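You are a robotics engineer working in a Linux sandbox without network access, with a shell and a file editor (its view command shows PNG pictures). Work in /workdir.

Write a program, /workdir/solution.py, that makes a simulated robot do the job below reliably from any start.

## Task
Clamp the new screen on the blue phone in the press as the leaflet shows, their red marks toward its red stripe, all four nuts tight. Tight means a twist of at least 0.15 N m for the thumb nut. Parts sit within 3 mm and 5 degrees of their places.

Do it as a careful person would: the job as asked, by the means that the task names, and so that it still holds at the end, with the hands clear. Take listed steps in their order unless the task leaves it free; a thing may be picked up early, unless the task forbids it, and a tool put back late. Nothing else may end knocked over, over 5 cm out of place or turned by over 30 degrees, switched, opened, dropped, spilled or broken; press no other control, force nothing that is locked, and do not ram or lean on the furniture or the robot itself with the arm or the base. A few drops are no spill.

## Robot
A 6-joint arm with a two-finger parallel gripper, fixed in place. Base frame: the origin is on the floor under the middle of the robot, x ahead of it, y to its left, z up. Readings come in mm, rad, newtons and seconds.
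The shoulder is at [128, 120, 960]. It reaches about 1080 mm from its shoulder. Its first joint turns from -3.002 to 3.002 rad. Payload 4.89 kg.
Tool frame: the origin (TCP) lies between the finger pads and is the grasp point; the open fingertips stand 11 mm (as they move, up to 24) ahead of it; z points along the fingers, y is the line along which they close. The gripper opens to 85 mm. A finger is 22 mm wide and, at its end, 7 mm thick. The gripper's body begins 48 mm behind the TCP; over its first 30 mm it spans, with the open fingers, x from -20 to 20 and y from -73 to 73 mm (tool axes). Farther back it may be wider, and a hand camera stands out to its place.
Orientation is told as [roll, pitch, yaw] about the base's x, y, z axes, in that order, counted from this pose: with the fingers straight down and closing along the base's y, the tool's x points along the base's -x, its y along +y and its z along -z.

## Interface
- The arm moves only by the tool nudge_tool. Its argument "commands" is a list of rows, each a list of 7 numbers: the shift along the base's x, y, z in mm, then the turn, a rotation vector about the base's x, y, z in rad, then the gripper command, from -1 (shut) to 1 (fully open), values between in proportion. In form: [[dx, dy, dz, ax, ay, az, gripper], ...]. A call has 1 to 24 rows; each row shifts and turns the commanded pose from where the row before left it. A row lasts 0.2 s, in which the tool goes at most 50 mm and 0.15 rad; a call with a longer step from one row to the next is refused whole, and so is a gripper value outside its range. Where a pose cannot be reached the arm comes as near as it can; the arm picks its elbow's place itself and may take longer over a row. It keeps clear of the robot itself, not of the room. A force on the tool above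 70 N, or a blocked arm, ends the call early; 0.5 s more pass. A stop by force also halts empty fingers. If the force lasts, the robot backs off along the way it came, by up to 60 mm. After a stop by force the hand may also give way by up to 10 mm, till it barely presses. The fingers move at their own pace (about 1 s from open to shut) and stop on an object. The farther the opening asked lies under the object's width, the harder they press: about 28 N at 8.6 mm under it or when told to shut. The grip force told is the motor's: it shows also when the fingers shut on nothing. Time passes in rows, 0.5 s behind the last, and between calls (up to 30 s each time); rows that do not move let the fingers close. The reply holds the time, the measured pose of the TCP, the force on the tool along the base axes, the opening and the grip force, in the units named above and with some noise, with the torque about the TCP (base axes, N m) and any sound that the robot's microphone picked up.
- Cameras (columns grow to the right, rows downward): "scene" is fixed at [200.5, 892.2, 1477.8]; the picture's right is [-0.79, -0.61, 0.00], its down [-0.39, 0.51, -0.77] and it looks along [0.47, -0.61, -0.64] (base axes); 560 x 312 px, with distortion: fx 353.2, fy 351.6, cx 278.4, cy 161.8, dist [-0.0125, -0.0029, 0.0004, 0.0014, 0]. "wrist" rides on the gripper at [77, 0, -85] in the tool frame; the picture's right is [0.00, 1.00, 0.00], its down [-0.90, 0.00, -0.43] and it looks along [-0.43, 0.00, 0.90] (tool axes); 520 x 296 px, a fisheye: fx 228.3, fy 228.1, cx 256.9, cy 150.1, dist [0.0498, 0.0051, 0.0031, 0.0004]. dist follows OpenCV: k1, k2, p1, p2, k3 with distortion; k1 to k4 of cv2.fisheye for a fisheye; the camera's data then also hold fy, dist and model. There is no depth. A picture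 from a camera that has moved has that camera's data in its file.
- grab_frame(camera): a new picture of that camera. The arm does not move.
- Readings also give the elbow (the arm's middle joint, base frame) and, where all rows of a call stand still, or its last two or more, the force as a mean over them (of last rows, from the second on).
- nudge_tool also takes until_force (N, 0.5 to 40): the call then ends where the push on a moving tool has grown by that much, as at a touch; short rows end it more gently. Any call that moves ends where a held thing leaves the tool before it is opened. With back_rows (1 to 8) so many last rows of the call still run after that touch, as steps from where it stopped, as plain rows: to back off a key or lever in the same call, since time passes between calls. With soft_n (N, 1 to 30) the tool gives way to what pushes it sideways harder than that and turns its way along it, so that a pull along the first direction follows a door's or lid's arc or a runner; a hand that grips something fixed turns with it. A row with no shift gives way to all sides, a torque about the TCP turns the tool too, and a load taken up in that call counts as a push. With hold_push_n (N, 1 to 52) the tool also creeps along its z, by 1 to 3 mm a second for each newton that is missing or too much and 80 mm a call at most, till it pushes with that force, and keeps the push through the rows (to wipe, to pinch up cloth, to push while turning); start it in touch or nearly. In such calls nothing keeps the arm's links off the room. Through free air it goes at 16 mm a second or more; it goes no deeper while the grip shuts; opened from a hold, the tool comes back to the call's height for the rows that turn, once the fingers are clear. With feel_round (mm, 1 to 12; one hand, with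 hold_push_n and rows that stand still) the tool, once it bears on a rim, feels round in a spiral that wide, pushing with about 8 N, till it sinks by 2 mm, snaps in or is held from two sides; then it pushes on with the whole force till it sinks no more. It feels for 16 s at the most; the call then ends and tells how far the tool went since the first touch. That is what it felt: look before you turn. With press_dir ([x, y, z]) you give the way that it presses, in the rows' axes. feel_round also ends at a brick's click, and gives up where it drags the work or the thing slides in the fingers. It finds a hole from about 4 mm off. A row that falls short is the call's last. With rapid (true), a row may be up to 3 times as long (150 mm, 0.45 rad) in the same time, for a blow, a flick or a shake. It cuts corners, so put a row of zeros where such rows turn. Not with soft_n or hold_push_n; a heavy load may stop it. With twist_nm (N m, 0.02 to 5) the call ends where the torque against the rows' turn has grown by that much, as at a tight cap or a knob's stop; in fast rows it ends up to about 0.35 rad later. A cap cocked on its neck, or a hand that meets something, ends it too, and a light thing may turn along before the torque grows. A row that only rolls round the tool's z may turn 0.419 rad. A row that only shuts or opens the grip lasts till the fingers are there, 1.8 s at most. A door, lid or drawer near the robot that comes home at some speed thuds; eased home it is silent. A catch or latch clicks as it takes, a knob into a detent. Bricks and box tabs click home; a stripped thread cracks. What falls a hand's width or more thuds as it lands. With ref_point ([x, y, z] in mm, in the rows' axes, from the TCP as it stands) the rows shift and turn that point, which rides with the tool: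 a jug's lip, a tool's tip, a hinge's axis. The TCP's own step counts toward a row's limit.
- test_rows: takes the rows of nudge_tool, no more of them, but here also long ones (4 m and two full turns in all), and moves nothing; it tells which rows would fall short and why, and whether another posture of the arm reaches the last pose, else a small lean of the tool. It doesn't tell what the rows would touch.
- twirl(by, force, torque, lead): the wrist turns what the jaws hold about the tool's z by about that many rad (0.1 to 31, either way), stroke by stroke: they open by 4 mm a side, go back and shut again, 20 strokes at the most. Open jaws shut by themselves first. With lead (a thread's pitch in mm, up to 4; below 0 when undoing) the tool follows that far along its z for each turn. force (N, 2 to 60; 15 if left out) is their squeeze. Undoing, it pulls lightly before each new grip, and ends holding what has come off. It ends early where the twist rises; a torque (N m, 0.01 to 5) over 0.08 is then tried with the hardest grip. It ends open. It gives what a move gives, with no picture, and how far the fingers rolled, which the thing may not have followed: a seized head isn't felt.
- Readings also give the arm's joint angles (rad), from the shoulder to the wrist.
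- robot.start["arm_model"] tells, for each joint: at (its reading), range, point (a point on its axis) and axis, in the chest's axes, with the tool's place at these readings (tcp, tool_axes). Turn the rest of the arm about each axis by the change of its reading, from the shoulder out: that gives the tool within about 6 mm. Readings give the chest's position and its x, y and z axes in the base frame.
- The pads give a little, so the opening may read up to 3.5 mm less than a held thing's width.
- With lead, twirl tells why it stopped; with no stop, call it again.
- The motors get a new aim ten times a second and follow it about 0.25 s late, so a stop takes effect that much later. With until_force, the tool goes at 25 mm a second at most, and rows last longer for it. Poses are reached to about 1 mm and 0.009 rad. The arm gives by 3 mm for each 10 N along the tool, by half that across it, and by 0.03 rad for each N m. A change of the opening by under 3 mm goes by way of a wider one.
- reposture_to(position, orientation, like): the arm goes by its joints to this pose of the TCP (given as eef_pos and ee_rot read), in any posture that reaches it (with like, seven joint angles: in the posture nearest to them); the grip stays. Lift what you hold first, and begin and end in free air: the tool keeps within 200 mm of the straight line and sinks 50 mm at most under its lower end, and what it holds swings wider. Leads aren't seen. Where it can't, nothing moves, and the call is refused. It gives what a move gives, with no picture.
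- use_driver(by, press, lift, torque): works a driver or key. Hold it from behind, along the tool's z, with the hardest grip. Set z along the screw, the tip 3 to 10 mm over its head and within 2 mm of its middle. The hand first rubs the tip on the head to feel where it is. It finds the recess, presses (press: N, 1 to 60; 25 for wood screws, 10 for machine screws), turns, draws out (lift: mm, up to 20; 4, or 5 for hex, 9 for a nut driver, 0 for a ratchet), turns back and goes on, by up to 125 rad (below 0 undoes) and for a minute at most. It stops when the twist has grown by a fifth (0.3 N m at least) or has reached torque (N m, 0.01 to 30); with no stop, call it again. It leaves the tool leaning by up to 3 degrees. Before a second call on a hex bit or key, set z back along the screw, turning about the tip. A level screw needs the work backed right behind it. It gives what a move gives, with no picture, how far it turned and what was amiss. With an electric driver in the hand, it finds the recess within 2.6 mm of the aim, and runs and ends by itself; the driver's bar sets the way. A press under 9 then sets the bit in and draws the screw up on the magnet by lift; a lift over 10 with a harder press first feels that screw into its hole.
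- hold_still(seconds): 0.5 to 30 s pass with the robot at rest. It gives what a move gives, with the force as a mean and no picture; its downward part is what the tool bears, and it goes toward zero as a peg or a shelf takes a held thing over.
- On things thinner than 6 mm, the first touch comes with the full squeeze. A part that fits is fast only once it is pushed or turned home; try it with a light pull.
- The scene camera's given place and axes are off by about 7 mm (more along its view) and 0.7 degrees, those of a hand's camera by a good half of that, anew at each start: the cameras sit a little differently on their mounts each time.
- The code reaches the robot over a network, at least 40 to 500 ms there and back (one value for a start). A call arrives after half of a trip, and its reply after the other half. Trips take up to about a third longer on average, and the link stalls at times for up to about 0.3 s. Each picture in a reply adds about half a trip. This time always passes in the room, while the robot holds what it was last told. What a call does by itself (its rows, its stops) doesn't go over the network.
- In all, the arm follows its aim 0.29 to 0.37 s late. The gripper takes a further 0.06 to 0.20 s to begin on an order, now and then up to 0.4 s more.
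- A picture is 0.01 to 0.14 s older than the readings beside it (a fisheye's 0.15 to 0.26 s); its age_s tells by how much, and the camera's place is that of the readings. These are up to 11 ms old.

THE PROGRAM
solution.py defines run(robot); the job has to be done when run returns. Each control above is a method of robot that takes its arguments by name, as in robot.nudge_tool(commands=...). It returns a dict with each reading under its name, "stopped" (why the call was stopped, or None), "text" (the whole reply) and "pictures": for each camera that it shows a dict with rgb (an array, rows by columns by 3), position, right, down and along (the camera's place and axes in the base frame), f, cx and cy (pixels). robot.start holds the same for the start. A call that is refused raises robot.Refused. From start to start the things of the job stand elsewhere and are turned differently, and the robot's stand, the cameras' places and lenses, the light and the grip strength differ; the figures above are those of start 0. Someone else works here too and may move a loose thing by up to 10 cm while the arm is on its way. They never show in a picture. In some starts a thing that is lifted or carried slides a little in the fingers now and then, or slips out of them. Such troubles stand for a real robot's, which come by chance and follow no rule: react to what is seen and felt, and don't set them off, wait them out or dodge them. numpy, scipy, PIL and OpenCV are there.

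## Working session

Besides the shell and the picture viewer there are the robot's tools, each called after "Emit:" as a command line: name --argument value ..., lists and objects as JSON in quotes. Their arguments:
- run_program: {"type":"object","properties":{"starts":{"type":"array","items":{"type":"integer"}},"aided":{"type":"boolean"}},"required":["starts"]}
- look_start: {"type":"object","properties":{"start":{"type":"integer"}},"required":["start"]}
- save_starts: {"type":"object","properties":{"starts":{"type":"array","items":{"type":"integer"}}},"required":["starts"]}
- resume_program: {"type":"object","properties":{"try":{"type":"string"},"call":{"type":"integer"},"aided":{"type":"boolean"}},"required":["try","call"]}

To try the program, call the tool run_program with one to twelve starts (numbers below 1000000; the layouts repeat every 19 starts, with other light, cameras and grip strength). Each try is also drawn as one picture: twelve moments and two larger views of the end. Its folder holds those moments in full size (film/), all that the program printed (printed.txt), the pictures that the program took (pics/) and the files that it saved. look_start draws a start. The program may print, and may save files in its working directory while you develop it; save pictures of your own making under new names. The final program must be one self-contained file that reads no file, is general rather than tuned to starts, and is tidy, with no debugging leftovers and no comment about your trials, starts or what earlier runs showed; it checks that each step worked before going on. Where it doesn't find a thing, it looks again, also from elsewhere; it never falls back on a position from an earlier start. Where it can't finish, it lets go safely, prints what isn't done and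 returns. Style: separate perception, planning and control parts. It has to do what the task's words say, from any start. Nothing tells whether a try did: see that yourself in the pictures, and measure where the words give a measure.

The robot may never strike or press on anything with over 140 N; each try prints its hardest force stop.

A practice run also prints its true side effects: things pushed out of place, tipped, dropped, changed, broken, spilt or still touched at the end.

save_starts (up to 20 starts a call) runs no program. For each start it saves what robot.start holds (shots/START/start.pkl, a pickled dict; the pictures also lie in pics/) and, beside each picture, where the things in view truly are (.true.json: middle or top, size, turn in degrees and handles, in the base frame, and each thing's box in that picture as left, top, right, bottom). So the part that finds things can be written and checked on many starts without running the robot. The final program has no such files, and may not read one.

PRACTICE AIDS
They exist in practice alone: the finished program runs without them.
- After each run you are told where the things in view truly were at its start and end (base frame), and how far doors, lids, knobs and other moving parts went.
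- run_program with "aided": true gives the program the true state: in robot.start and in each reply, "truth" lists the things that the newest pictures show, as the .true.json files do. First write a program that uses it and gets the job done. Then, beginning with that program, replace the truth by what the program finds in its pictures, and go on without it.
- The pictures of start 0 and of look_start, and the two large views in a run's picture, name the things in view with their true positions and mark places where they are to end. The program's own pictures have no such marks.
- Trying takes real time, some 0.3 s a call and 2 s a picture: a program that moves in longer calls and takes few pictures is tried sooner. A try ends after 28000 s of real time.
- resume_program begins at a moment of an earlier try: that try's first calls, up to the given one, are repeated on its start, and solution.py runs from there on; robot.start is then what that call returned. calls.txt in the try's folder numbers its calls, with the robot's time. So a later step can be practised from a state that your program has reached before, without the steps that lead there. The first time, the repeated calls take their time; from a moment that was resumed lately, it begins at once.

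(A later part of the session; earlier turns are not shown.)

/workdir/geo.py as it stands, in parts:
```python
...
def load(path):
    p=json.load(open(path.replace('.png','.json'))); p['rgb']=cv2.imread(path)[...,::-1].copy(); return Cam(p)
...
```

```bash
cd /workdir; cat src/c_view.py src/m_arm.py
```

```text
# ======================================================================================
# Perception: cameras and edge fitting
# ======================================================================================


class View:
    """One picture with its camera. A hand camera's view also knows what the fingers hide."""

    def __init__(self, picture, hand=None, gap=None):
        self.rgb = picture["rgb"].astype(np.float32)
        self.focal = np.array([picture["f"], picture.get("fy", picture["f"])])
        self.centre = np.array([picture["cx"], picture["cy"]])
        self.dist = np.array(picture.get("dist", np.zeros(5)), float)
        self.fisheye = picture.get("model") == "fisheye"
        axes = np.array([picture["right"], picture["down"], picture["along"]]).T
        self.told = np.eye(4)
        self.told[:3, :3] = Rotation.from_matrix(axes).as_matrix()
        self.told[:3, 3] = picture["position"]
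        self.hand, self.gap = hand, gap
        self.set_mount(np.zeros(6))

    def set_mount(self, mount):
        """Correct the told camera pose by the camera's offset on its mount."""
        self.pose = self.told @ twist(mount)
        self.clear = np.zeros(self.rgb.shape[:2], np.uint8)
        self.clear[3:-3, 3:-3] = 1
        if self.hand is None:
            return
        rows, cols = np.indices(self.clear.shape)
        self.clear[np.hypot(cols - self.centre[0], rows - self.centre[1]) > 1.1 * self.focal[0]] = 0
        self.clear[-12:] = 0
        hidden = np.zeros_like(self.clear)
        for solid in finger_solids(self.gap):
            dense = np.vstack([solid, (solid[:, None] + solid[None]).reshape(-1, 3) / 2])
            pixels = self.project(transform(self.hand, dense))
            cv2.fillConvexPoly(hidden, cv2.convexHull(np.round(pixels).astype(np.int32)), 1)
        margin = 5 if np.any(mount) else 17
        self.clear[cv2.dilate(hidden, np.ones((margin, margin), np.uint8)) > 0] = 0

    def project(self, points, pose=None):
        pose = self.pose if pose is None else pose
        local = (np.asarray(points, float) - pose[:3, 3]) @ pose[:3, :3]
        k = self.dist
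        if self.fisheye:
            radius = np.hypot(local[..., 0], local[..., 1]) + 1e-9
            angle = np.arctan2(radius, local[..., 2])
            square = angle * angle
            scale = angle * (1 + square * (k[0] + square * (k[1] + square * (k[2] + square * k[3])))) / radius
            flat = local[..., :2] * scale[..., None]
        else:
            flat = local[..., :2] / np.maximum(local[..., 2:], 1e-3)
            square = np.minimum((flat ** 2).sum(-1, keepdims=True), 2.0)
            flat = flat * (1 + square * (k[0] + square * k[1]))
        return flat * self.focal + self.centre

    def sees(self, pixels):
        """Which of the pixels lie in the picture and aren't hidden by the fingers."""
        cols = np.clip(np.round(pixels[..., 0]), 0, self.clear.shape[1] - 1).astype(int)
        rows = np.clip(np.round(pixels[..., 1]), 0, self.clear.shape[0] - 1).astype(int)
        return self.clear[rows, cols] > 0

    def sample(self, pixels):
        pixels = pixels.astype(np.float32)
        return cv2.remap(self.rgb, pixels[..., 0], pixels[..., 1], cv2.INTER_CUBIC,
                         borderMode=cv2.BORDER_REPLICATE)

    def colours(self, points):
        """Colours at those of the points that are in sight."""
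        pixels = self.project(points)
        return self.sample(pixels[None])[0][self.sees(pixels)]


def outline_points(view, kind, pose):
    """Points along a part's outlines as this view sees them.

    Returns, for each edge of the kind, the edge with its points and tangents in the part's frame.
    """
    to_camera = inverse(view.pose) @ pose

    def flatten(points):
        local = transform(to_camera, points)
        return local[:, :2] / np.maximum(local[:, 2:], 1.0) * view.focal[0]

    hulls = []
    for edge in kind.edges:
        flat = flatten(edge.corners).astype(np.float32)
        order = cv2.convexHull(flat, returnPoints=False).ravel()
        hulls.append((edge.corners[order], flat[order]))
    found = []
    for edge, (corners, flat) in zip(kind.edges, hulls):
        spans = np.roll(corners, -1, axis=0) - corners
        lengths = np.linalg.norm(view.project(transform(pose, corners + spans))
                                 - view.project(transform(pose, corners)), axis=1)
        counts = np.clip((lengths / 2.5).astype(int), 1, 40)
        side = np.repeat(np.arange(len(corners)), counts)
        shares = np.concatenate([(np.arange(count) + 1) / (count + 1) for count in counts])
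        points = corners[side] + shares[:, None] * spans[side]
        keep = lengths[side] > 0.3
        for other, (_, around) in zip(kind.edges, hulls):
            if other is not edge and edge.solid and other.solid:
                along = np.roll(around, -1, axis=0) - around
                along /= np.linalg.norm(along, axis=1, keepdims=True) + 1e-9
                offset = flatten(points)[:, None] - around
                keep &= (along[:, 0] * offset[..., 1] - along[:, 1] * offset[..., 0]).min(1) < 0.05
        tangents = spans[side] / (np.linalg.norm(spans[side], axis=1, keepdims=True) + 1e-9)
        found.append((edge, points[keep], tangents[keep]))
    return found


@dataclass
class Matches:
    """Outline points of one part paired with the edges that one view shows next to them."""
    view: View
    points: np.ndarray
    pixels: np.ndarray
    normals: np.ndarray
    strength: np.ndarray
    edge_index: np.ndarray
    share_seen: float

    def errors(self, pose, camera=None):
        return ((self.view.project(transform(pose, self.points), camera) - self.pixels) * self.normals).sum(1)


def match_edges(view, kind, pose, reach):
    """Search up to reach pixels across a part's outlines for the edges in the picture."""
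    step = 0.25
    offsets = np.arange(-reach - 2, reach + 2 + step / 2, step)
    nearness = np.exp(-0.5 * (offsets / (1.2 * reach)) ** 2) * (np.abs(offsets) <= reach)
    columns, total = [], 0
    for index, (edge, points, tangents) in enumerate(outline_points(view, kind, pose)):
        total += len(points)
        pixels = view.project(transform(pose, points))
        along = view.project(transform(pose, points + 0.1 * tangents)) - pixels
        normals = along[:, ::-1] * [1, -1] / (np.linalg.norm(along, axis=1, keepdims=True) + 1e-9)
        seen = view.sees(pixels) & view.sees(pixels + 2 * normals) & view.sees(pixels - 2 * normals)
        if not seen.any():
            continue
        points, pixels, normals = points[seen], pixels[seen], normals[seen]
        probes = pixels[:, None] + offsets[None, :, None] * normals[:, None]
        profiles = view.sample(probes) @ np.array(edge.mixes, np.float32).T
        slopes = gaussian_filter1d(profiles, 0.7 / step, axis=1, order=1, mode="nearest") / step
        response = -edge.sign * slopes[..., 0] if edge.sign else np.linalg.norm(slopes, axis=2)
        peaks = (response >= np.roll(response, 1, 1)) & (response >= np.roll(response, -1, 1))
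        score = np.maximum(response, 0) * peaks * nearness * view.sees(probes)
        best = np.clip(score.argmax(1), 1, len(offsets) - 2)
        rows = np.arange(len(best))
        before, peak, after = (response[rows, best + shift] for shift in (-1, 0, 1))
        shift = np.clip(0.5 * (after - before) / np.maximum(2 * peak - before - after, 1e-6), -1, 1)
        found = pixels + (offsets[best] + shift * step)[:, None] * normals
        columns.append((points, found, normals, peak * (score[rows, best] > 0), np.full(len(best), index)))
    if not columns:
        return None
    joined = [np.concatenate(column) for column in zip(*columns)]
    return Matches(view, *joined, share_seen=len(joined[0]) / total)


@dataclass(eq=False)
class Thing:
    """A part at a pose, with how well the pictures bore that pose out."""
    kind: Kind
    pose: np.ndarray
    support: float = 0.0
    share_seen: float = 0.0


ON_BENCH = (30, 30, 0, 0, 0, 1)
ANY_HEIGHT = (30, 30, 30, 0, 0, 1)
MOUNT_SPREAD = np.array([4, 4, 4, 0.01, 0.01, 0.01])
WEAKEST_EDGE = 2.5


def fit(things, views, spread=ON_BENCH, reaches=(6, 3, 2), axes=None, mount=None):
    """Move the things until their outlines lie on the edges in the views.

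    spread tells how far a thing may be off along and about each of its axes (or the given
    axes); 0 fixes that freedom. With mount, the camera's offset is fitted too, and returned.
    """
    spread = np.array(spread, float)
    free = spread > 0
    width = free.sum() + 1
    first = [thing.pose for thing in things]
    pivots = [pose.copy() for pose in first]
    if axes is not None:
        for pivot in pivots:
            pivot[:3, :3] = axes[:3, :3]
    scale = np.tile(np.r_[spread[free], 0.3], len(things))
    state = np.zeros(len(scale))
    if mount is not None:
        scale, state = np.r_[scale, MOUNT_SPREAD], np.r_[state, mount]

    def unpack(values, index):
        own = values[index * width:(index + 1) * width]
        change = np.zeros(6)
        change[free] = own[:-1]
        return pivots[index] @ twist(change) @ inverse(pivots[index]) @ first[index], own[-1]

    def errors(values, pairs):
        placed = [unpack(values, index) for index in range(len(things))]
        offset = None if mount is None else twist(values[-6:])
        return [match.errors(placed[index][0], None if offset is None else match.view.told @ offset)
                + placed[index][1] for index, match in pairs]

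    pairs = []
    for reach in reaches:
        pairs = [(index, match_edges(view, thing.kind, thing.pose, reach))
                 for index, thing in enumerate(things) for view in views]
        pairs = [(index, match) for index, match in pairs if match is not None]
        if not pairs:
            break
        strength = np.concatenate([match.strength for _, match in pairs])
        weights = np.clip(strength / 10, 0, 1) * (strength > WEAKEST_EDGE)
        state = least_squares(
            lambda values: np.r_[np.concatenate(errors(values, pairs)) * weights, 0.5 * values / scale],
            state, x_scale=scale, loss="cauchy", f_scale=max(0.35, reach / 6), max_nfev=12).x
        for index, thing in enumerate(things):
            thing.pose = unpack(state, index)[0]
        if mount is not None:
            for view in views:
                view.set_mount(state[-6:])
    remaining = errors(state, pairs)
    for index, thing in enumerate(things):
        own = [(match, error) for (owner, match), error in zip(pairs, remaining) if owner == index]
        good = [(np.abs(error) < 1) & (match.strength > WEAKEST_EDGE) for match, error in own]
        thing.support = float(np.concatenate(good).mean()) if own else 0.0
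        thing.share_seen = max((match.share_seen for match, _ in own), default=0.0)
    return None if mount is None else state[-6:]


# ======================================================================================
# Control: the arm
# ======================================================================================


class Arm:
    """Moves to absolute poses through the robot's relative rows, and takes pictures."""

    def __init__(self, robot):
        self.robot = robot
        self.reading = robot.start
        self.aim = self.pose
        self.opening = 85.0
        self.mount = np.zeros(6)

    @property
    def pose(self):
        roll, pitch, yaw = self.reading["ee_rot"]
        return frame(*self.reading["eef_pos"], yaw, pitch, roll)

    @property
    def gap(self):
        return self.reading["finger_gap"]

    def path(self, target, step, turn_step=0.12):
        """Poses from the aim to the target; the wrist turns the way that its joint allows."""
        joints = self.reading["joint angles"]
        ends = np.array([np.r_[place_of(pose), Rotation.from_matrix(pose[:3, :3]).as_euler("xyz")[::-1]]
                         for pose in (self.aim, target)])
        wound = joints[0] - joints[-1]
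        ends[0, 3] = wound + wrap(ends[0, 3] - wound)
        change = ends[1] - ends[0]
        count = int(np.ceil(max(np.linalg.norm(change[:3]) / step, np.abs(change[3:]).sum() / turn_step, 1)))
        shares = np.linspace(0, 1, count + 1)
        if step > 15 and count > 1:
            shares = np.r_[0, shares[1] / 3, shares[1:-1], 1 - shares[1] / 3, 1]
        return [frame(*(ends[0] + share * change)) for share in shares]

    def rows(self, poses):
        grip = float(np.clip(self.opening / 42.5 - 1, -1, 1))
        return [[*map(float, place_of(end) - place_of(start)), *map(float, turn_between(start, end)), grip]
                for start, end in zip(poses, poses[1:])]

    def move(self, target, step=40.0, **options):
        """Go straight to the target. Returns why the move was stopped, or None."""
        poses = self.path(target, step)
        for first in range(0, len(poses) - 1, 24):
            part = poses[first:first + 25]
            self.reading = self.robot.nudge_tool(commands=self.rows(part), **options)
            self.aim = part[-1]
            if self.reading["stopped"]:
                self.aim = self.pose
                break
        return self.reading["stopped"]

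    def settle(self, target, within=0.5, tries=5):
        """Go to the target and correct what the joints' play leaves."""
        self.move(target, 6)
        for _ in range(tries):
            miss = place_of(target) - place_of(self.pose)
            turn = turn_between(self.pose, target)
            if np.linalg.norm(miss[:2]) < within and abs(miss[2]) < 1.4 * within and np.abs(turn).max() < 0.006:
                break
            self.aim = twist(np.r_[0, 0, 0, -0.7 * turn]) @ at_place(target, (0, 0, 0))
            self.aim = at_place(self.aim, place_of(target) - 0.7 * miss)
            self.move(target)

    def stay(self, count=1, **options):
        self.reading = self.robot.nudge_tool(commands=self.rows([self.aim] * (count + 1)), **options)

    def set_opening(self, opening):
        self.opening = opening
        self.stay()

    def rest(self, seconds=0.5):
        self.reading = self.robot.hold_still(seconds=seconds)

    def look(self):
        self.rest()
        view = View(self.robot.grab_frame(camera="wrist")["pictures"]["wrist"], self.pose, self.gap)
        view.set_mount(self.mount)
        return view
```

```bash
cd /workdir; cat xlib.py x3.py dev.py mk.sh
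```

```text
np.set_printoptions(suppress=True,linewidth=170,precision=2)
def log(a,m=''):
    l=a.reading; print(m,'t',l['t'],l['eef_pos'],l['ee_rot'],'F',l.get('mean force',l['ft_force']),l['ft_torque'],'gap',l['finger_gap'],l['finger_force'],(l['stopped'] or '')[:90],{k:v for k,v in l.items() if not k.startswith('stopped') and k not in ('t','eef_pos','ee_rot','ft_force','mean force','ft_torque','finger_gap','finger_force','stopped','text','joint angles','elbow','chest position','chest axes','pictures','truth',"joints allow a turn about the tool's z of")} or '')
def show(t): return '%s %s yaw %.2f tilt %.2f sup %.2f seen %.2f'%(t.kind.name,place_of(t.pose),np.degrees(yaw_of(t.pose)),np.degrees(tilt_of(t.pose)),t.support,t.share_seen)
r=np.radians
MOUNT0=np.array([-2.3,3.0,0.55,r(.22),r(.44),r(-.2)])
PR=frame(718.1,404.25,752)
def xpick(a,part,grasp,width,high=860):
    h=part@grasp
    a.opening=width+12
    a.move(at_height(a.aim,high)); a.move(at_height(h,high)); a.move(raised(h,15)); a.move(h,5); a.rest(); log(a,'down')
    inhand=inverse(a.pose)@part
    a.set_opening(0); a.rest(); log(a,'shut')
    a.move(raised(h,15),5); a.move(at_height(h,high)); 
    return inhand
def xsee(a,kind,inhand):
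    v=a.look(); log(a,'held'); t=Thing(kind,a.pose@inhand); fit([t],[v],(2,2,1,0,.05,.03),axes=a.pose)
    n=inverse(a.pose)@t.pose
    print('  expected',show(Thing(kind,inhand)),'\n  seen',show(Thing(kind,n,t.support,t.share_seen)))
    return n
def xpick(a,part,grasp,width,high=850):
    h=part@grasp
    a.opening=width+12
    a.move(at_height(a.aim,high)); a.move(at_height(h,high)); a.move(raised(h,15)); a.settle(h); log(a,'down')
    inhand=inverse(a.pose)@part
    a.set_opening(0); log(a,'shut')
    a.move(raised(h,15),5); a.move(at_height(h,high)); 
    return inhand
def xplace(a,kind,goal,ih,entry,width,push=12,force=3,high=850,release=True):
    h=goal@inverse(ih)
    a.move(at_height(h,high)); a.move(raised(h,entry+15)); a.settle(raised(h,entry+3)); log(a,'over %s'%place_of(h))
    a.move(raised(h,-3),2,until_force=force); log(a,'touch %.1f'%(a.pose[2,3]-h[2,3]))
    if a.pose[2,3]-h[2,3]>1.5 or not release:
        a.stay(4,hold_push_n=push,feel_round=3); a.aim=a.pose; log(a,'feel %.1f'%(a.pose[2,3]-h[2,3]))
    a.look()
    if release:
        a.set_opening(width+8); a.move(raised(a.aim,30),10); a.move(at_height(a.aim,high))
    return h
def centred(ih,p=(0,0,0)):
    ih=ih.copy(); ih[1,3]=0; return ih
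def run(robot):
    a=Arm(robot); a.mount=MOUNT0
    a.move(frame(650,250,950))
    stops=[(frame(659.9,220.6,740,r(104.6)),180),(frame(570.65,459.3,740,r(5.8)),-90),(frame(599.9,140.6,740,r(-10.5)),90),(frame(877,146.7,740,r(.3)),0)]
    for part,yaw in stops:
        sx,sy={0:(-1,-1),90:(1,-1),180:(1,1),-90:(-1,1)}[yaw]
        goal=PR@frame(sx*PEG[0],sy*PEG[1],0,r(yaw))@frame(6,6,0)
        grasp=frame(*((-6,0) if yaw in(0,180) else (0,-6)),fingertip(26)+3,r(-yaw))
        ih=centred(xpick(a,part,grasp,26))
        if yaw==0: a.move(frame(780,147,850))
        xplace(a,STOP,goal,ih,10,26)
    z=0
    for kind,part,tilt,below in ((PHONE,frame(630.6,541.6,752,r(-1.45)),0,-1.5),(SCREEN,frame(632.6,633.6,752,r(-1.45)),0,1),(PAD,frame(784.4,537.7,752,r(-1.45)),r(-8),0),(PLATE,frame(786.7,629.7,752,r(-1.45)),r(-18),0)):
        print('=====',kind.name)
        t=fingertip(58); low=t*np.cos(tilt)+11*abs(np.sin(tilt))
        grasp=frame(t*np.sin(tilt),0,low-below,0,tilt)
        ih=centred(xpick(a,part,grasp,58))
        xsee(a,kind,ih)
        xplace(a,kind,PR@frame(z=z),ih,max(19-z,3),58)
        z+=kind.size[2]
    for part,sx in ((frame(783.85,216.5,740,r(-96.8)),1),(frame(831.3,244.55,740,r(-92.55)),-1)):
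        print('===== bar')
        ih=centred(xpick(a,part,frame(0,0,fingertip(20)+2),20))
        xsee(a,BAR,ih)
        xplace(a,BAR,PR@frame(sx*30,0,23,r(-90)),ih,19,20)
    S=[(30,48),(-30,-48),(30,-48),(-30,48)]
    for y,s in zip((295.3,249.3,203.25,157.3),S):
        print('===== washer')
        ih=centred(xpick(a,frame(723.03,y,752),frame(0,0,fingertip(18)),18))
        xsee(a,WASHER,ih)
        xplace(a,WASHER,PR@frame(*s,32),ih,10,18,push=8)
    a.opening=85; a.move(frame(718,404,850)); a.look()
    for p,s in zip(((603,281),),S):
        print('===== nut')
        ih=centred(xpick(a,frame(*p,740),frame(0,0,fingertip(26)+5),26))
        xsee(a,NUT,ih)
        xplace(a,NUT,PR@frame(*s,36),ih,6,26,push=8,release=False)
        for k in range(3):
            a.reading=robot.twirl(by=20,lead=1.0,torque=0.2); log(a,'twirl'); print(a.reading['text'][:600],a.reading['joint angles']); a.aim=a.pose
            a.look()
import glob,json,sys
exec(''.join(open(f).read() for f in sorted(glob.glob('/workdir/src/[a-z]_*.py'))))
np.set_printoptions(suppress=True,linewidth=170,precision=2)
CAM=np.eye(4); CAM[:3,:3]=Rotation.from_matrix(np.array([[0,1,0],[.9035,0,.4287],[.4287,0,-.9035]]).T).as_matrix(); CAM[:3,3]=[-77.3,-.5,84.9]
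def loadv(path,gap=85,mount=None):
    p=json.load(open(path.replace('.png','.json'))); p['rgb']=cv2.imread(path)[...,::-1].copy()
    v=View(p)
    if v.fisheye: v=View(p,v.told@inverse(CAM),gap)
    if mount is not None: v.set_mount(mount)
    v.path=path
    return v
def save(path,rgb): cv2.imwrite(path,np.ascontiguousarray(np.clip(rgb,0,255).astype(np.uint8)[...,::-1]))
def overlay(v,things,k=4,mask=False,reach=2):
    im=cv2.resize(np.clip(v.rgb,0,255).astype(np.uint8),None,fx=k,fy=k,interpolation=cv2.INTER_CUBIC)
    if mask:
        cs,_=cv2.findContours(cv2.resize(v.clear,None,fx=k,fy=k,interpolation=cv2.INTER_NEAREST),cv2.RETR_LIST,cv2.CHAIN_APPROX_NONE); cv2.drawContours(im,cs,-1,(255,0,255),1)
    for t in things:
        m=match_edges(v,t.kind,t.pose,reach)
        if m is None: continue
        e=m.errors(t.pose)
        for p,ee,s in zip(v.project(transform(t.pose,m.points)),e,m.strength):
            q=(p+.5)*k-.5; cv2.circle(im,(int(q[0]*16),int(q[1]*16)),int(16*max(.7,k/4)),(0,255,0) if abs(ee)<1 and s>WEAKEST_EDGE else (255,0,0),-1,cv2.LINE_AA,4)
    return im
def crop(v,things,P,r=40,k=5,out=None,**kw):
    im=overlay(v,things,k,**kw); u,w=(v.project(np.array(P,float))+.5)*k
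    im=cv2.getRectSubPix(im,(2*r*k,2*r*k),(round(u)+.5,round(w)+.5))[::-1,::-1]
    return im if out is None else cv2.resize(im,(out,out),interpolation=cv2.INTER_AREA)
def grid(ims,n):
    ims=list(ims)
    while len(ims)%n: ims.append(ims[0]*0)
    return np.vstack([np.hstack(ims[i:i+n]) for i in range(0,len(ims),n)])
def show(t): return '%s %s yaw %.2f sup %.2f seen %.2f'%(t.kind.name,place_of(t.pose),np.degrees(yaw_of(t.pose)),t.support,t.share_seen)
def pics(run): return sorted(glob.glob(f'/workdir/runs/{run}/pics/*wrist.png'),key=lambda f:int(f.split('/')[-1].split('_')[0]))
#!/bin/bash
cd /workdir; if [ -n "$1" ]; then cat src/[a-z]_*.py xlib.py $1 > solution.py; else cat src/[a-z]_*.py > solution.py; fi; python3 -m py_compile solution.py
```

```bash
cd /workdir; cut -c1-260 runs/008_start0/printed.txt | head -60; ls runs/008_start0/film runs/008_start0/pics | head -70
```

```text
down t 13.9 [661.6, 214.6, 766.6] [0.0, 0.002, -1.314] F [-0.4, 0.2, -0.8] [0.03, 0.0, 0.01] gap 38.6 0.1  
shut t 15.3 [661.5, 214.7, 766.7] [0.003, -0.005, -1.314] F [-0.22, -0.03, 0.0] [-0.02, 0.02, -0.02] gap 26.1 27.3  
over [790.74 434.66 778.6 ] t 24.2 [790.8, 434.8, 791.2] [-0.004, 0.0, -0.002] F [0.2, -0.7, 0.9] [-0.02, -0.02, 0.0] gap 26.1 28.4  
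touch 3.9 t 26.2 [791.5, 435.2, 782.5] [-0.004, 0.0, -0.002] F [0.9, 0.6, 0.0] [-0.01, -0.04, 0.02] gap 26.1 28.0 stopped in row 7: the force on the tool changed by as much as was asked; the commanded pos 
feel 0.3 t 33.1 [792.0, 435.7, 778.9] [-0.004, 0.0, -0.002] F [1.01, 0.61, 7.17] [-0.04, 0.02, 0.01] gap 26.1 27.8 stopped in row 4: it sank and bears again, or is held from two sides; the commanded pose i {'the tool went since the first touch': [0.7, 0.7, 0.1
down t 51.5 [571.6, 453.3, 766.7] [0.0, -0.002, 1.667] F [0.7, 0.9, -0.9] [-0.04, 0.0, -0.01] gap 38.0 0.1  
shut t 52.8 [571.7, 453.2, 766.6] [0.0, -0.002, 1.667] F [0.03, -0.03, -0.23] [0.0, 0.0, -0.01] gap 25.9 28.3  
over [645.64 434.68 778.7 ] t 62.4 [646.0, 434.8, 791.8] [0.002, 0.004, -0.01] F [0.2, 0.7, 0.6] [-0.01, 0.02, 0.0] gap 25.9 28.0  
touch 7.1 t 64.0 [645.2, 435.2, 785.8] [0.002, 0.004, -0.01] F [-1.1, -0.3, -0.2] [0.03, 0.03, 0.04] gap 25.9 27.6 stopped in row 5: the force on the tool changed by as much as was asked; the commanded pos 
feel -0.2 t 71.2 [645.1, 436.0, 778.5] [-0.005, -0.003, -0.002] F [-1.91, 1.03, 6.72] [-0.02, 0.04, -0.01] gap 25.9 27.4 stopped in row 4: it sank and bears again, or is held from two sides; the commanded pose i {'the tool went since the first touch': [-0.2, 0
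down t 85.3 [598.8, 134.5, 766.4] [0.002, 0.004, -1.749] F [0.7, -0.6, -0.1] [0.01, -0.01, 0.02] gap 38.4 0.0  
shut t 86.7 [598.8, 134.5, 766.4] [0.002, 0.004, -1.749] F [0.17, 0.17, -0.08] [-0.02, -0.02, 0.02] gap 26.1 28.2  
over [790.7  373.83 778.4 ] t 100.6 [791.2, 373.9, 790.7] [0.004, 0.006, 0.007] F [-1.0, 0.3, 0.4] [0.0, 0.01, 0.01] gap 0.0 21.1  
touch 7.5 t 102.2 [791.1, 373.5, 785.9] [0.004, 0.006, 0.007] F [0.2, 0.0, 0.9] [0.02, -0.01, 0.01] gap 0.0 20.5 stopped in row 5: the force on the tool changed by as much as was asked; the commanded pos 
feel 1.6 t 107.4 [791.0, 377.6, 780.0] [0.002, 0.002, 0.007] F [-0.84, 0.11, 7.75] [0.0, 0.02, -0.02] gap 0.0 20.8 stopped in row 4: it sank and bears again, or is held from two sides; the commanded pose i {'the tool went since the first touch': [0.0, 4.3, -5.
down t 124.3 [870.1, 146.5, 770.1] [0.012, -0.01, 0.019] F [-34.5, -13.6, 33.7] [1.99, -1.18, 1.51] gap 37.6 0.0  
shut t 125.3 [871.6, 148.7, 766.6] [0.01, -0.012, 0.024] F [-31.24, -9.69, 30.59] [-0.01, 0.02, 0.03] gap 26.0 27.3 stopped in row 1: the force on the tool passed its limit at 70 N (the readings are from af {'stops so far': '1, the hardest at 70 N'}
over [644.8  373.39 782.1 ] t 140.0 [644.9, 373.9, 794.1] [0.012, -0.012, 0.016] F [-0.1, -0.6, 0.3] [-0.01, -0.02, 0.0] gap 26.0 28.2  {'stops so far': '1, the hardest at 70 N'}
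touch -2.5 t 142.6 [644.5, 373.9, 779.6] [0.012, -0.01, 0.007] F [0.7, 0.9, 0.0] [0.0, 0.02, 0.01] gap 26.0 28.3 stopped in row 8: the force on the tool changed by as much as was asked; the commanded pos {'stops so far': '1, the hardest at 70 N'}
===== blue phone
down t 158.1 [630.6, 542.0, 772.5] [-0.003, -0.002, -0.024] F [-0.1, -0.1, -0.1] [-0.05, -0.01, -0.02] gap 69.8 0.1  {'stops so far': '1, the hardest at 70 N'}
shut t 160.2 [630.6, 542.1, 772.6] [-0.002, -0.002, -0.024] F [0.01, 0.02, 0.27] [0.02, 0.03, 0.01] gap 58.0 27.6  {'stops so far': '1, the hardest at 70 N'}
held t 164.4 [630.1, 541.8, 849.2] [0.0, -0.006, -0.025] F [0.14, -0.09, -0.11] [-0.02, 0.01, 0.0] gap 0.0 21.1  {'stops so far': '1, the hardest at 70 N'}
  expected blue phone [ -0.03   0.   -20.5 ] yaw -0.07 tilt 0.21 sup 0.00 seen 0.00 
  seen blue phone [ -0.53  -0.46 -20.47] yaw -0.72 tilt 4.15 sup 0.12 seen 0.52
over [718.09 404.31 772.5 ] t 174.2 [717.7, 404.2, 794.6] [-0.003, 0.004, -0.002] F [-0.3, -0.5, -0.5] [0.03, -0.03, 0.01] gap 0.0 21.1  {'stops so far': '1, the hardest at 70 N'}
touch 3.5 t 177.2 [718.9, 404.6, 776.0] [-0.003, 0.004, -0.002] F [0.8, -0.8, 0.7] [0.04, 0.03, -0.02] gap 0.0 20.9 stopped in row 12: the force on the tool changed by as much as was asked; the commanded po {'stops so far': '1, the hardest at 70 N'}
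feel 3.3 t 194.7 [717.6, 406.8, 775.8] [-0.007, -0.002, 0.021] F [-0.11, -0.57, 7.97] [-0.07, 0.13, 0.01] gap 0.0 21.1  {'the tool went since the first touch': [-1.4, 2.3, 0.0], 'stops so far': '1, the hardest at 70 N'}
===== new screen
down t 212.9 [633.0, 633.2, 770.5] [-0.004, -0.003, -0.023] F [0.2, -0.2, 0.5] [0.01, -0.04, -0.01] gap 70.5 0.1  {'stops so far': '1, the hardest at 70 N'}
shut t 215.0 [633.0, 633.1, 770.7] [-0.004, -0.005, -0.023] F [-0.08, -0.19, 0.14] [0.03, 0.03, -0.02] gap 58.1 27.1  {'stops so far': '1, the hardest at 70 N'}
held t 218.9 [634.4, 634.6, 849.5] [-0.005, -0.005, -0.023] F [0.15, -0.01, -0.29] [0.01, -0.01, 0.02] gap 58.1 27.6  {'stops so far': '1, the hardest at 70 N'}
  expected new screen [ -0.46   0.   -18.5 ] yaw -0.13 tilt 0.29 sup 0.00 seen 0.00 
  seen new screen [ -0.06  -0.57 -18.82] yaw 0.03 tilt 0.39 sup 1.00 seen 0.88
over [718.51 404.32 778.5 ] t 225.3 [718.5, 404.3, 792.7] [-0.007, -0.007, 0.002] F [0.5, 0.1, -0.8] [-0.02, 0.02, -0.03] gap 58.1 27.6  {'stops so far': '1, the hardest at 70 N'}
touch 8.5 t 227.1 [719.1, 403.7, 787.0] [-0.009, -0.004, 0.0] F [-0.5, 1.0, -0.3] [0.02, 0.0, -0.02] gap 58.1 27.2 stopped in row 6: the force on the tool changed by as much as was asked; the commanded pos {'stops so far': '1, the hardest at 70 N'}
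feel -7.1 t 234.7 [719.8, 404.8, 771.4] [0.0, 0.0, -0.037] F [-0.98, -0.73, 6.57] [0.04, 0.04, 0.05] gap 58.1 27.3 stopped in row 4: it sank and bears again, or is held from two sides; the commanded pose i {'the tool went since the first touch': [0.8, 0.8, 0.0
===== yellow rubber pad
down t 249.6 [781.9, 538.1, 773.1] [-0.003, -0.138, -0.03] F [0.8, -0.1, 0.3] [0.0, -0.01, 0.0] gap 70.3 0.1  {'stops so far': '1, the hardest at 70 N'}
shut t 251.6 [781.8, 538.1, 773.3] [-0.002, -0.138, -0.03] F [-0.12, 0.07, 0.15] [0.01, 0.01, 0.0] gap 57.7 27.1  {'stops so far': '1, the hardest at 70 N'}
held t 255.6 [780.9, 537.8, 849.8] [-0.003, -0.138, -0.03] F [0.0, 0.1, -0.6] [0.01, 0.0, 0.01] gap 57.7 27.5  {'stops so far': '1, the hardest at 70 N'}
  expected yellow rubber pad [ -0.42   0.   -21.25] yaw 0.30 tilt 7.91 sup 0.00 seen 0.00 
  seen yellow rubber pad [  0.08  -0.68 -21.56] yaw 0.16 tilt 7.89 sup 1.00 seen 0.84
over [715.59 404.33 783.1 ] t 261.3 [715.6, 404.3, 795.2] [-0.002, -0.138, -0.002] F [-0.6, 0.4, -0.5] [0.03, 0.02, 0.01] gap 57.7 27.4  {'stops so far': '1, the hardest at 70 N'}
touch 6.4 t 263.1 [715.7, 404.2, 789.5] [-0.002, -0.136, 0.0] F [0.8, -0.6, -0.8] [-0.02, 0.0, -0.01] gap 57.7 27.7 stopped in row 6: the force on the tool changed by as much as was asked; the commanded pos {'stops so far': '1, the hardest at 70 N'}
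feel -7.8 t 270.4 [716.7, 404.7, 775.3] [0.003, -0.141, -0.003] F [-2.15, -0.2, 5.85] [-0.04, -0.03, -0.01] gap 57.7 28.0 stopped in row 4: it sank and bears again, or is held from two sides; the commanded pose i {'the tool went since the first touch': [-1.0, 
===== pressure plate
down t 283.6 [780.9, 629.5, 774.0] [0.0, -0.319, -0.023] F [-0.5, 0.0, 0.5] [0.02, -0.03, 0.0] gap 70.6 0.1  {'stops so far': '1, the hardest at 70 N'}
shut t 285.7 [780.7, 629.6, 774.3] [0.002, -0.319, -0.024] F [0.21, -0.1, 1.29] [0.01, 0.04, -0.01] gap 58.0 27.8  {'stops so far': '1, the hardest at 70 N'}
held t 289.6 [780.4, 631.2, 850.7] [0.002, -0.318, -0.025] F [-0.17, -0.15, -1.88] [0.01, 0.01, -0.01] gap 58.0 27.6  {'stops so far': '1, the hardest at 70 N'}
  expected pressure plate [ -1.4    0.   -22.71] yaw -0.14 tilt 18.28 sup 0.00 seen 0.00 
  seen pressure plate [ -0.96  -0.64 -23.13] yaw -0.30 tilt 18.34 sup 0.92 seen 0.83
over [712.31 404.24 789.  ] t 296.7 [712.4, 404.2, 796.1] [0.002, -0.316, -0.003] F [-0.1, -0.2, -2.7] [-0.01, -0.01, 0.0] gap 58.0 27.9  {'stops so far': '1, the hardest at 70 N'}
touch -3.4 t 298.5 [711.9, 404.5, 785.6] [0.0, -0.316, -0.003] F [0.5, -0.3, -2.4] [0.01, -0.01, 0.01] gap 58.0 27.2  {'stops so far': '1, the hardest at 70 N'}
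===== bar
down t 312.1 [784.2, 216.7, 766.1] [0.002, 0.005, -1.691] F [0.1, 0.7, 0.3] [0.01, 0.01, -0.02] gap 32.5 0.1  {'stops so far': '1, the hardest at 70 N'}
shut t 313.6 [784.2, 216.7, 766.1] [0.002, 0.005, -1.691] F [-0.02, -0.17, -0.14] [-0.01, -0.04, 0.0] gap 20.2 28.5  {'stops so far': '1, the hardest at 70 N'}
held t 317.5 [784.3, 216.2, 849.5] [-0.002, 0.0, -1.691] F [0.13, -0.21, -0.6] [-0.01, 0.0, 0.02] gap 20.2 27.9  {'stops so far': '1, the hardest at 70 N'}
  expected clamp bar [  0.37   0.   -26.1 ] yaw 0.09 tilt 0.31 sup 0.00 seen 0.00 
  seen clamp bar [  0.33   0.52 -25.53] yaw -0.01 tilt 0.24 sup 0.93 seen 0.74
runs/008_start0/film:
00_0s.png
01_24s.png
02_56s.png
03_82s.png
04_107s.png
05_135s.png
06_195s.png
07_248s.png
08_309s.png
09_382s.png
10_509s.png
11_707s.png

runs/008_start0/pics:
000_scene.json
000_scene.png
000_wrist.json
000_wrist.png
022_wrist.json
022_wrist.png
050_wrist.json
050_wrist.png
078_wrist.json
078_wrist.png
110_wrist.json
110_wrist.png
128_wrist.json
128_wrist.png
142_wrist.json
142_wrist.png
161_wrist.json
161_wrist.png
170_wrist.json
170_wrist.png
187_wrist.json
187_wrist.png
196_wrist.json
196_wrist.png
210_wrist.json
210_wrist.png
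219_wrist.json
219_wrist.png
232_wrist.json
232_wrist.png
239_wrist.json
239_wrist.png
257_wrist.json
257_wrist.png
265_wrist.json
265_wrist.png
283_wrist.json
283_wrist.png
293_wrist.json
293_wrist.png
311_wrist.json
311_wrist.png
324_wrist.json
324_wrist.png
341_wrist.json
341_wrist.png
353_wrist.json
353_wrist.png
371_wrist.json
371_wrist.png
381_wrist.json
381_wrist.png
387_wrist.json
387_wrist.png
397_wrist.json
```

View /workdir/runs/008_start0/film.png

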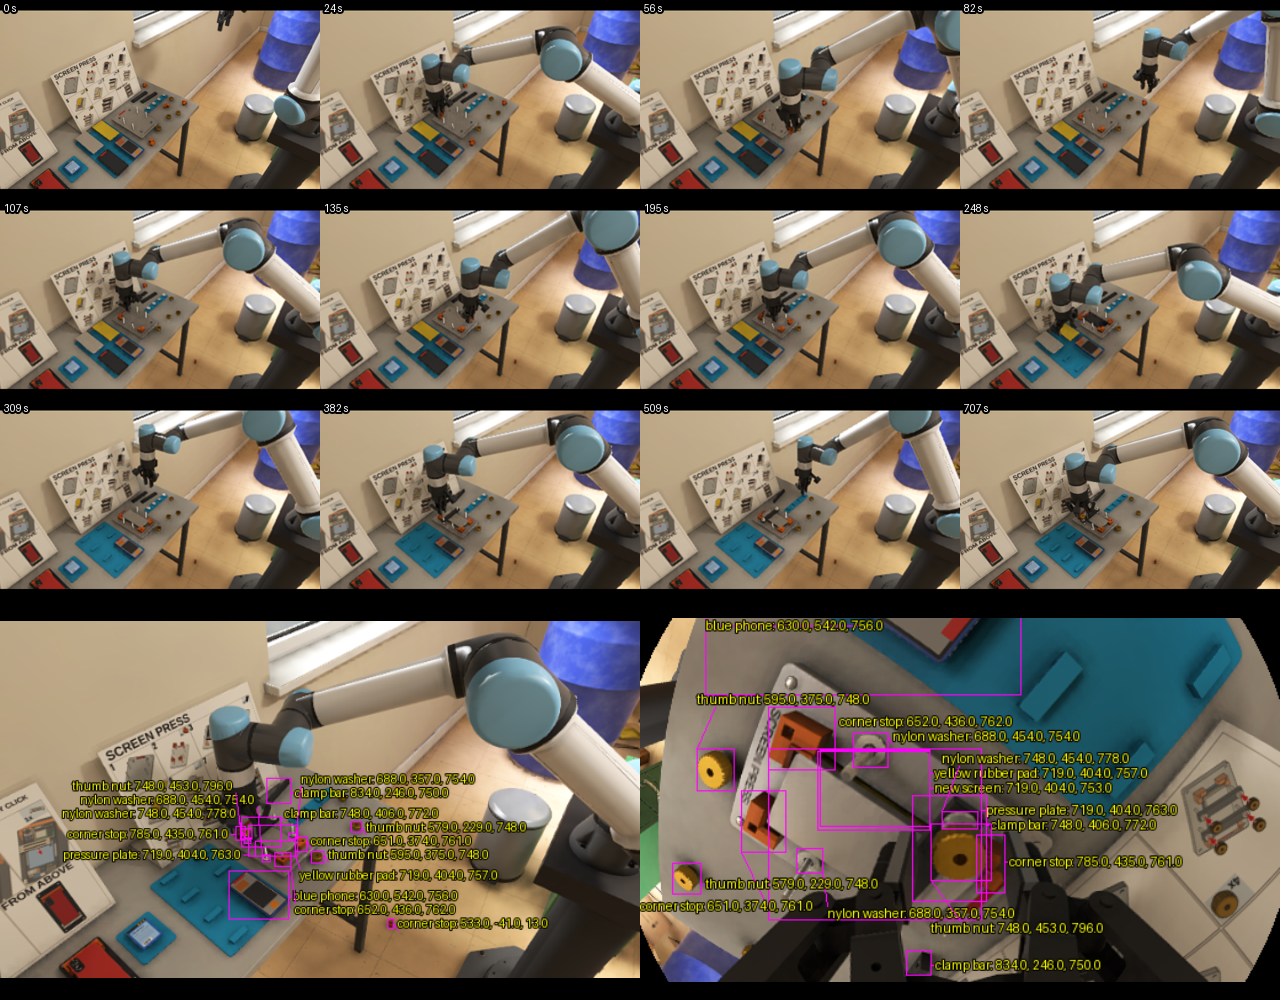

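```bash
cd /workdir; sed -n 55,128p runs/008_start0/calls.txt | cut -c1-220; cut -c1-250 runs/008_start0/printed.txt | sed -n 60,75p
```

```text
55 98.7 s nudge_tool
56 99.7 s nudge_tool
57 100.6 s nudge_tool
58 102.2 s nudge_tool
59 107.4 s nudge_tool
60 108.5 s hold_still
61 108.5 s grab_frame
62 110.5 s nudge_tool
63 111.9 s nudge_tool
64 112.8 s nudge_tool
65 114.0 s nudge_tool
66 116.5 s nudge_tool
67 118.0 s nudge_tool
68 119.4 s nudge_tool
69 120.3 s nudge_tool
70 121.3 s nudge_tool
71 122.3 s nudge_tool
72 123.3 s nudge_tool
73 124.3 s nudge_tool
74 125.3 s nudge_tool
75 126.7 s nudge_tool
76 128.2 s nudge_tool
77 130.0 s nudge_tool
78 132.5 s nudge_tool
79 134.1 s nudge_tool
80 135.2 s nudge_tool
81 136.1 s nudge_tool
82 137.1 s nudge_tool
83 138.1 s nudge_tool
84 139.0 s nudge_tool
85 140.0 s nudge_tool
86 142.6 s nudge_tool
87 143.6 s hold_still
88 143.7 s grab_frame
89 144.9 s nudge_tool
90 146.2 s nudge_tool
91 147.8 s nudge_tool
92 149.3 s nudge_tool
93 151.4 s nudge_tool
94 153.0 s nudge_tool
95 154.3 s nudge_tool
96 155.3 s nudge_tool
97 156.2 s nudge_tool
98 157.2 s nudge_tool
99 158.1 s nudge_tool
100 160.2 s nudge_tool
101 161.5 s nudge_tool
102 163.3 s nudge_tool
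103 164.4 s hold_still
104 164.4 s grab_frame
105 166.8 s nudge_tool
106 168.3 s nudge_tool
107 169.5 s nudge_tool
108 170.4 s nudge_tool
109 171.4 s nudge_tool
110 172.3 s nudge_tool
111 173.3 s nudge_tool
112 174.2 s nudge_tool
113 177.2 s nudge_tool
114 194.7 s nudge_tool
115 195.8 s hold_still
116 195.8 s grab_frame
117 198.3 s nudge_tool
118 199.6 s nudge_tool
119 201.1 s nudge_tool
120 202.8 s nudge_tool
121 205.3 s nudge_tool
122 206.9 s nudge_tool
123 208.2 s nudge_tool
124 209.2 s nudge_tool
125 210.1 s nudge_tool
126 211.1 s nudge_tool
127 212.0 s nudge_tool
128 212.9 s nudge_tool
  seen clamp bar [  0.33   0.52 -25.53] yaw -0.01 tilt 0.24 sup 0.93 seen 0.74
over [748.05 404.49 801.1 ] t 321.9 [747.7, 404.2, 823.3] [0.004, 0.005, -1.573] F [-0.9, -0.2, -0.6] [0.0, 0.01, 0.01] gap 20.2 27.9  {'stops so far': '1, the hardest at 70 N'}
touch -3.5 t 325.3 [747.7, 404.5, 797.6] [0.004, 0.005, -1.573] F [0.0, 0.1, 0.5] [0.01, 0.03, -0.03] gap 20.2 27.6  {'stops so far': '1, the hardest at 70 N'}
===== bar
down t 341.3 [830.9, 244.7, 768.5] [0.017, 0.005, -1.616] F [-22.3, -4.0, 18.8] [0.47, -2.81, -0.08] gap 32.7 4.1  {'stops so far': '1, the hardest at 70 N'}
shut t 342.8 [831.4, 245.1, 770.5] [0.017, 0.005, -1.616] F [-21.15, -2.82, 21.37] [0.39, -2.94, 0.01] gap 20.0 27.5  {'stops so far': '1, the hardest at 70 N'}
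held t 346.8 [832.9, 244.5, 841.8] [-0.066, -0.012, -1.616] F [0.29, 0.18, -0.11] [-0.02, -0.02, 0.01] gap 0.1 20.4  {'stops so far': '1, the hardest at 70 N'}
  expected clamp bar [  0.27   0.   -28.5 ] yaw 0.04 tilt 1.02 sup 0.00 seen 0.00 
  seen clamp bar [ -0.13  -2.18 -28.5 ] yaw -4.27 tilt 4.10 sup 0.25 seen 0.49
over [687.62 404.38 803.5 ] t 353.1 [687.2, 404.4, 825.6] [0.022, 0.0, -1.566] F [0.5, -0.5, -1.2] [-0.01, 0.01, 0.03] gap 0.1 20.7  {'stops so far': '1, the hardest at 70 N'}
touch -2.9 t 356.4 [686.9, 404.4, 800.6] [0.022, 0.002, -1.566] F [-0.3, 0.1, 0.5] [-0.01, -0.03, 0.02] gap 0.1 20.8  {'stops so far': '1, the hardest at 70 N'}
===== washer
down t 374.6 [723.1, 295.3, 775.2] [0.003, 0.0, 0.0] F [-0.4, 0.7, 0.0] [0.0, -0.02, -0.01] gap 29.8 0.1  {'stops so far': '1, the hardest at 70 N'}
shut t 375.9 [723.0, 295.3, 775.2] [0.003, 0.0, 0.0] F [0.14, -0.15, 0.28] [0.0, 0.05, 0.0] gap 18.0 27.8  {'stops so far': '1, the hardest at 70 N'}
held t 379.9 [721.8, 294.8, 848.9] [0.003, 0.0, 0.0] F [-0.05, 0.03, 0.14] [0.02, 0.02, -0.03] gap 18.0 27.9  {'stops so far': '1, the hardest at 70 N'}
  expected nylon washer [ -0.07   0.   -23.2 ] yaw 0.00 tilt 0.17 sup 0.00 seen 0.00 
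```

```bash
cd /workdir; python3 -c "
import cv2,numpy as np
fs=['03_82s','04_107s','05_135s','07_248s','08_309s','09_382s']
ims=[cv2.imread(f'runs/008_start0/film/{f}.png') for f in fs]
print(ims[0].shape)
h,w=ims[0].shape[:2]
ims=[i[int(.1*h):int(.85*h),int(.1*w):int(.68*w)] for i in ims]
ims=[cv2.resize(i,(480,350)) for i in ims]
cv2.imwrite('v/a.png',np.vstack([np.hstack(ims[:3]),np.hstack(ims[3:])]))
"
```

```text
(400, 640, 3)
```

View /workdir/v/a.png

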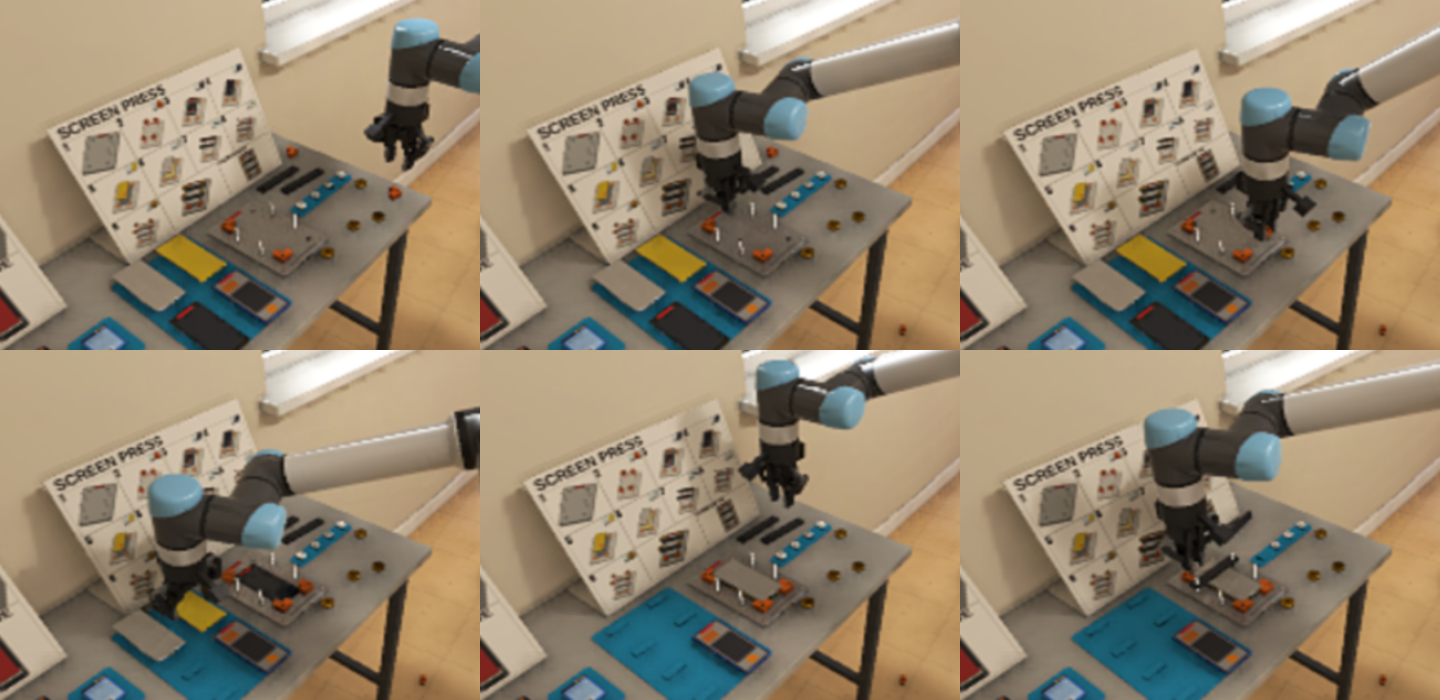

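```bash
cd /workdir; python3 -c "
import pickle,json,glob,numpy as np
for s in range(19):
    d=pickle.load(open(f'shots/{s}/start.pkl','rb'))
    if s==0: print(d.keys()); print(json.dumps(d['arm_model'],default=lambda o:np.round(o,2).tolist()))
    m=d['arm_model']
    print(s,d['eef_pos'],d['ee_rot'],d['chest position'],d['joint angles'],np.round(d['pictures']['scene']['position']))
"
```

```text
dict_keys(['stopped', 'text', 't', 'eef_pos', 'ee_rot', 'ft_force', 'ft_torque', 'finger_gap', 'finger_force', 'joint angles', 'elbow', 'chest position', 'chest axes', 'pictures', 'arm_model'])
{"at": [-0.51644, 0.03456, 0.0, 1.65597, 1.6907, 1.5708, -0.51644], "range": [[-2.96706, 2.96706], [-1.65806, 1.95477], [0.0, 0.0], [0.03491, 2.86234], [-1.15192, 4.76475], [-2.96706, 2.96706], [-3.05433, 3.05433]], "point": [[60.0, 0.0, 0.0], [128.1, 120.0, 0.0], [128.1, 120.0, 0.0], [76.2, -1.2, 424.7], [414.7, -193.4, 377.9], [477.4, -82.9, 377.9], [564.3, -132.3, 277.9]], "axis": [[0.0, 0.0, 1.0], [0.4938, 0.8696, 0.0], [0.0, 0.0, 0.0], [0.4938, 0.8696, 0.0], [-0.4938, -0.8696, 0.0], [-0.8696, 0.4938, 0.0], [0.0001, 0.0, -1.0]], "slides": [false, false, false, false, false, false, false], "tcp": [564.4, -132.3, 135.8], "tool_axes": [[-1.0, 0.0, -0.0001], [0.0, 1.0, 0.0], [0.0001, 0.0, -1.0]]}
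0 [564.4, -132.2, 1095.9] [0.0, 0.0, 0.0] [0.0, 0.0, 960.0] [-0.517, 0.035, 0.0, 1.656, 1.691, 1.571, -0.517] [ 200.  892. 1478.]
1 [538.0, -165.8, 1016.3] [0.0, 0.0, 0.0] [-0.0, 0.0, 960.1] [-0.602, 0.038, 0.0, 1.861, 1.899, 1.571, -0.602] [ 214. 1096. 1718.]
2 [306.9, 416.7, 1053.7] [0.0, 0.0, 0.002] [-0.1, -0.0, 960.1] [0.756, -0.038, 0.0, 1.838, 1.799, 1.571, 0.754] [ 324.  807. 1618.]
3 [393.1, 389.7, 1027.2] [0.0, 0.0, 0.0] [0.1, -0.1, 960.0] [0.599, 0.047, 0.0, 1.822, 1.869, 1.571, 0.599] [ 429. -354. 1384.]
4 [374.4, 480.5, 1054.1] [0.0, 0.0, 0.0] [-0.0, -0.1, 960.0] [0.756, 0.178, 0.0, 1.604, 1.782, 1.571, 0.754] [ 400. -457. 1333.]
5 [556.9, 64.8, 1048.7] [0.0, 0.0, 0.0] [-0.1, -0.0, 960.1] [-0.141, 0.005, 0.0, 1.808, 1.813, 1.571, -0.141] [ 249.  916. 1512.]
6 [529.4, -74.3, 1025.1] [0.0, 0.0, 0.0] [-0.1, 0.0, 960.0] [-0.443, -0.042, 0.0, 1.918, 1.874, 1.571, -0.443] [ 189.  979. 1375.]
7 [195.6, 413.3, 1013.1] [0.0, 0.0, 0.0] [0.2, -0.2, 959.9] [0.941, -0.136, 0.0, 2.033, 1.897, 1.571, 0.941] [ 108. -298. 1432.]
8 [451.4, -29.4, 1029.4] [-0.002, 0.0, 0.002] [-0.1, -0.2, 960.1] [-0.422, -0.264, 0.0, 2.089, 1.827, 1.571, -0.424] [ 292.  919. 1344.]
9 [251.1, 371.4, 1018.3] [0.0, 0.0, 0.001] [0.0, -0.0, 960.0] [0.77, -0.185, 0.0, 2.061, 1.874, 1.571, 0.768] [ 324. 1033. 1476.]
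10 [310.3, 424.3, 1004.4] [0.0, 0.0, 0.002] [-0.1, 0.1, 960.0] [0.763, 0.017, 0.0, 1.915, 1.932, 1.571, 0.761] [ 279. -241. 1500.]
11 [436.5, -35.9, 1031.9] [-0.002, -0.001, 0.002] [0.2, 0.0, 959.8] [-0.457, -0.305, 0.0, 2.112, 1.808, 1.573, -0.457] [ 279.  732. 1567.]
12 [431.3, 195.4, 1016.8] [0.0, 0.0, 0.0] [0.1, 0.1, 960.0] [0.161, -0.18, 0.0, 2.059, 1.88, 1.571, 0.161] [ 166.  849. 1416.]
13 [414.1, 258.6, 997.9] [0.0, 0.0, 0.0] [0.1, -0.1, 960.2] [0.319, -0.113, 0.0, 2.054, 1.943, 1.571, 0.319] [ 519. -187. 1598.]
14 [215.7, 415.5, 1058.3] [0.0, 0.0, 0.0] [0.0, 0.1, 960.1] [0.906, -0.143, 0.0, 1.92, 1.778, 1.571, 0.906] [ 461. -276. 1641.]
15 [640.4, -12.1, 1027.2] [0.0, 0.0, 0.0] [0.0, 0.0, 960.0] [-0.253, 0.208, 0.0, 1.639, 1.847, 1.571, -0.253] [ 401. 1043. 1423.]
16 [231.4, 499.0, 1025.5] [0.0, 0.0, 0.0] [0.0, -0.1, 960.0] [0.984, 0.086, 0.0, 1.785, 1.871, 1.571, 0.984] [ 211. -367. 1382.]
17 [447.6, 311.1, 1038.9] [0.0, 0.002, 0.0] [-0.1, -0.1, 960.0] [0.403, 0.002, 0.0, 1.838, 1.838, 1.571, 0.403] [ 488. -416. 1460.]
18 [302.1, 563.4, 1005.5] [0.0, 0.0, 0.0] [-0.1, 0.1, 960.0] [0.944, 0.298, 0.0, 1.58, 1.878, 1.571, 0.944] [ 500.  982. 1518.]
```

```bash
cd /workdir; ls shots/3 shots/3/pics; python3 -c "
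import json,glob
for s in (0,8):
    t=json.load(open(glob.glob(f'shots/{s}/pics/*scene.true.json')[0]))
    print(t if s==0 else '')
" | cut -c1-900
```

```text
shots/3:
pics
start.pkl

shots/3/pics:
000_scene.json
000_scene.png
000_scene.true.json
000_wrist.json
000_wrist.png
000_wrist.true.json
{'time_s': 0.0, 'things': [{'name': 'blue phone', 'centre': [630.0, 542.0, 756.0], 'size': [58.0, 130.0, 8.0], 'yaw': -91.0, 'tilt': 0, 'foot_top_z': [752.0, 760.0], 'box': [199, 218, 252, 260]}, {'name': 'new screen', 'centre': [633.0, 634.0, 753.0], 'size': [58.0, 130.0, 2.0], 'yaw': -91.0, 'tilt': 0, 'foot_top_z': [752.0, 754.0], 'box': [170, 242, 225, 289]}, {'name': 'yellow rubber pad', 'centre': [784.0, 538.0, 754.0], 'size': [58.0, 130.0, 5.0], 'yaw': -91.0, 'tilt': 0, 'foot_top_z': [752.0, 757.0], 'box': [161, 192, 208, 228]}, {'name': 'pressure plate', 'centre': [786.0, 630.0, 756.0], 'size': [58.0, 130.0, 8.0], 'yaw': -91.0, 'tilt': 0, 'foot_top_z': [752.0, 760.0], 'box': [132, 210, 181, 252]}, {'name': 'clamp bar', 'centre': [784.0, 217.0, 744.0], 'size': [116.0, 20.0, 9.0], 'yaw': -97.0, 'tilt': 0, 'foot_top_z': [740.0, 749.0], 'box': [245, 142, 276, 163]}, {'name': 'clamp ba
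```

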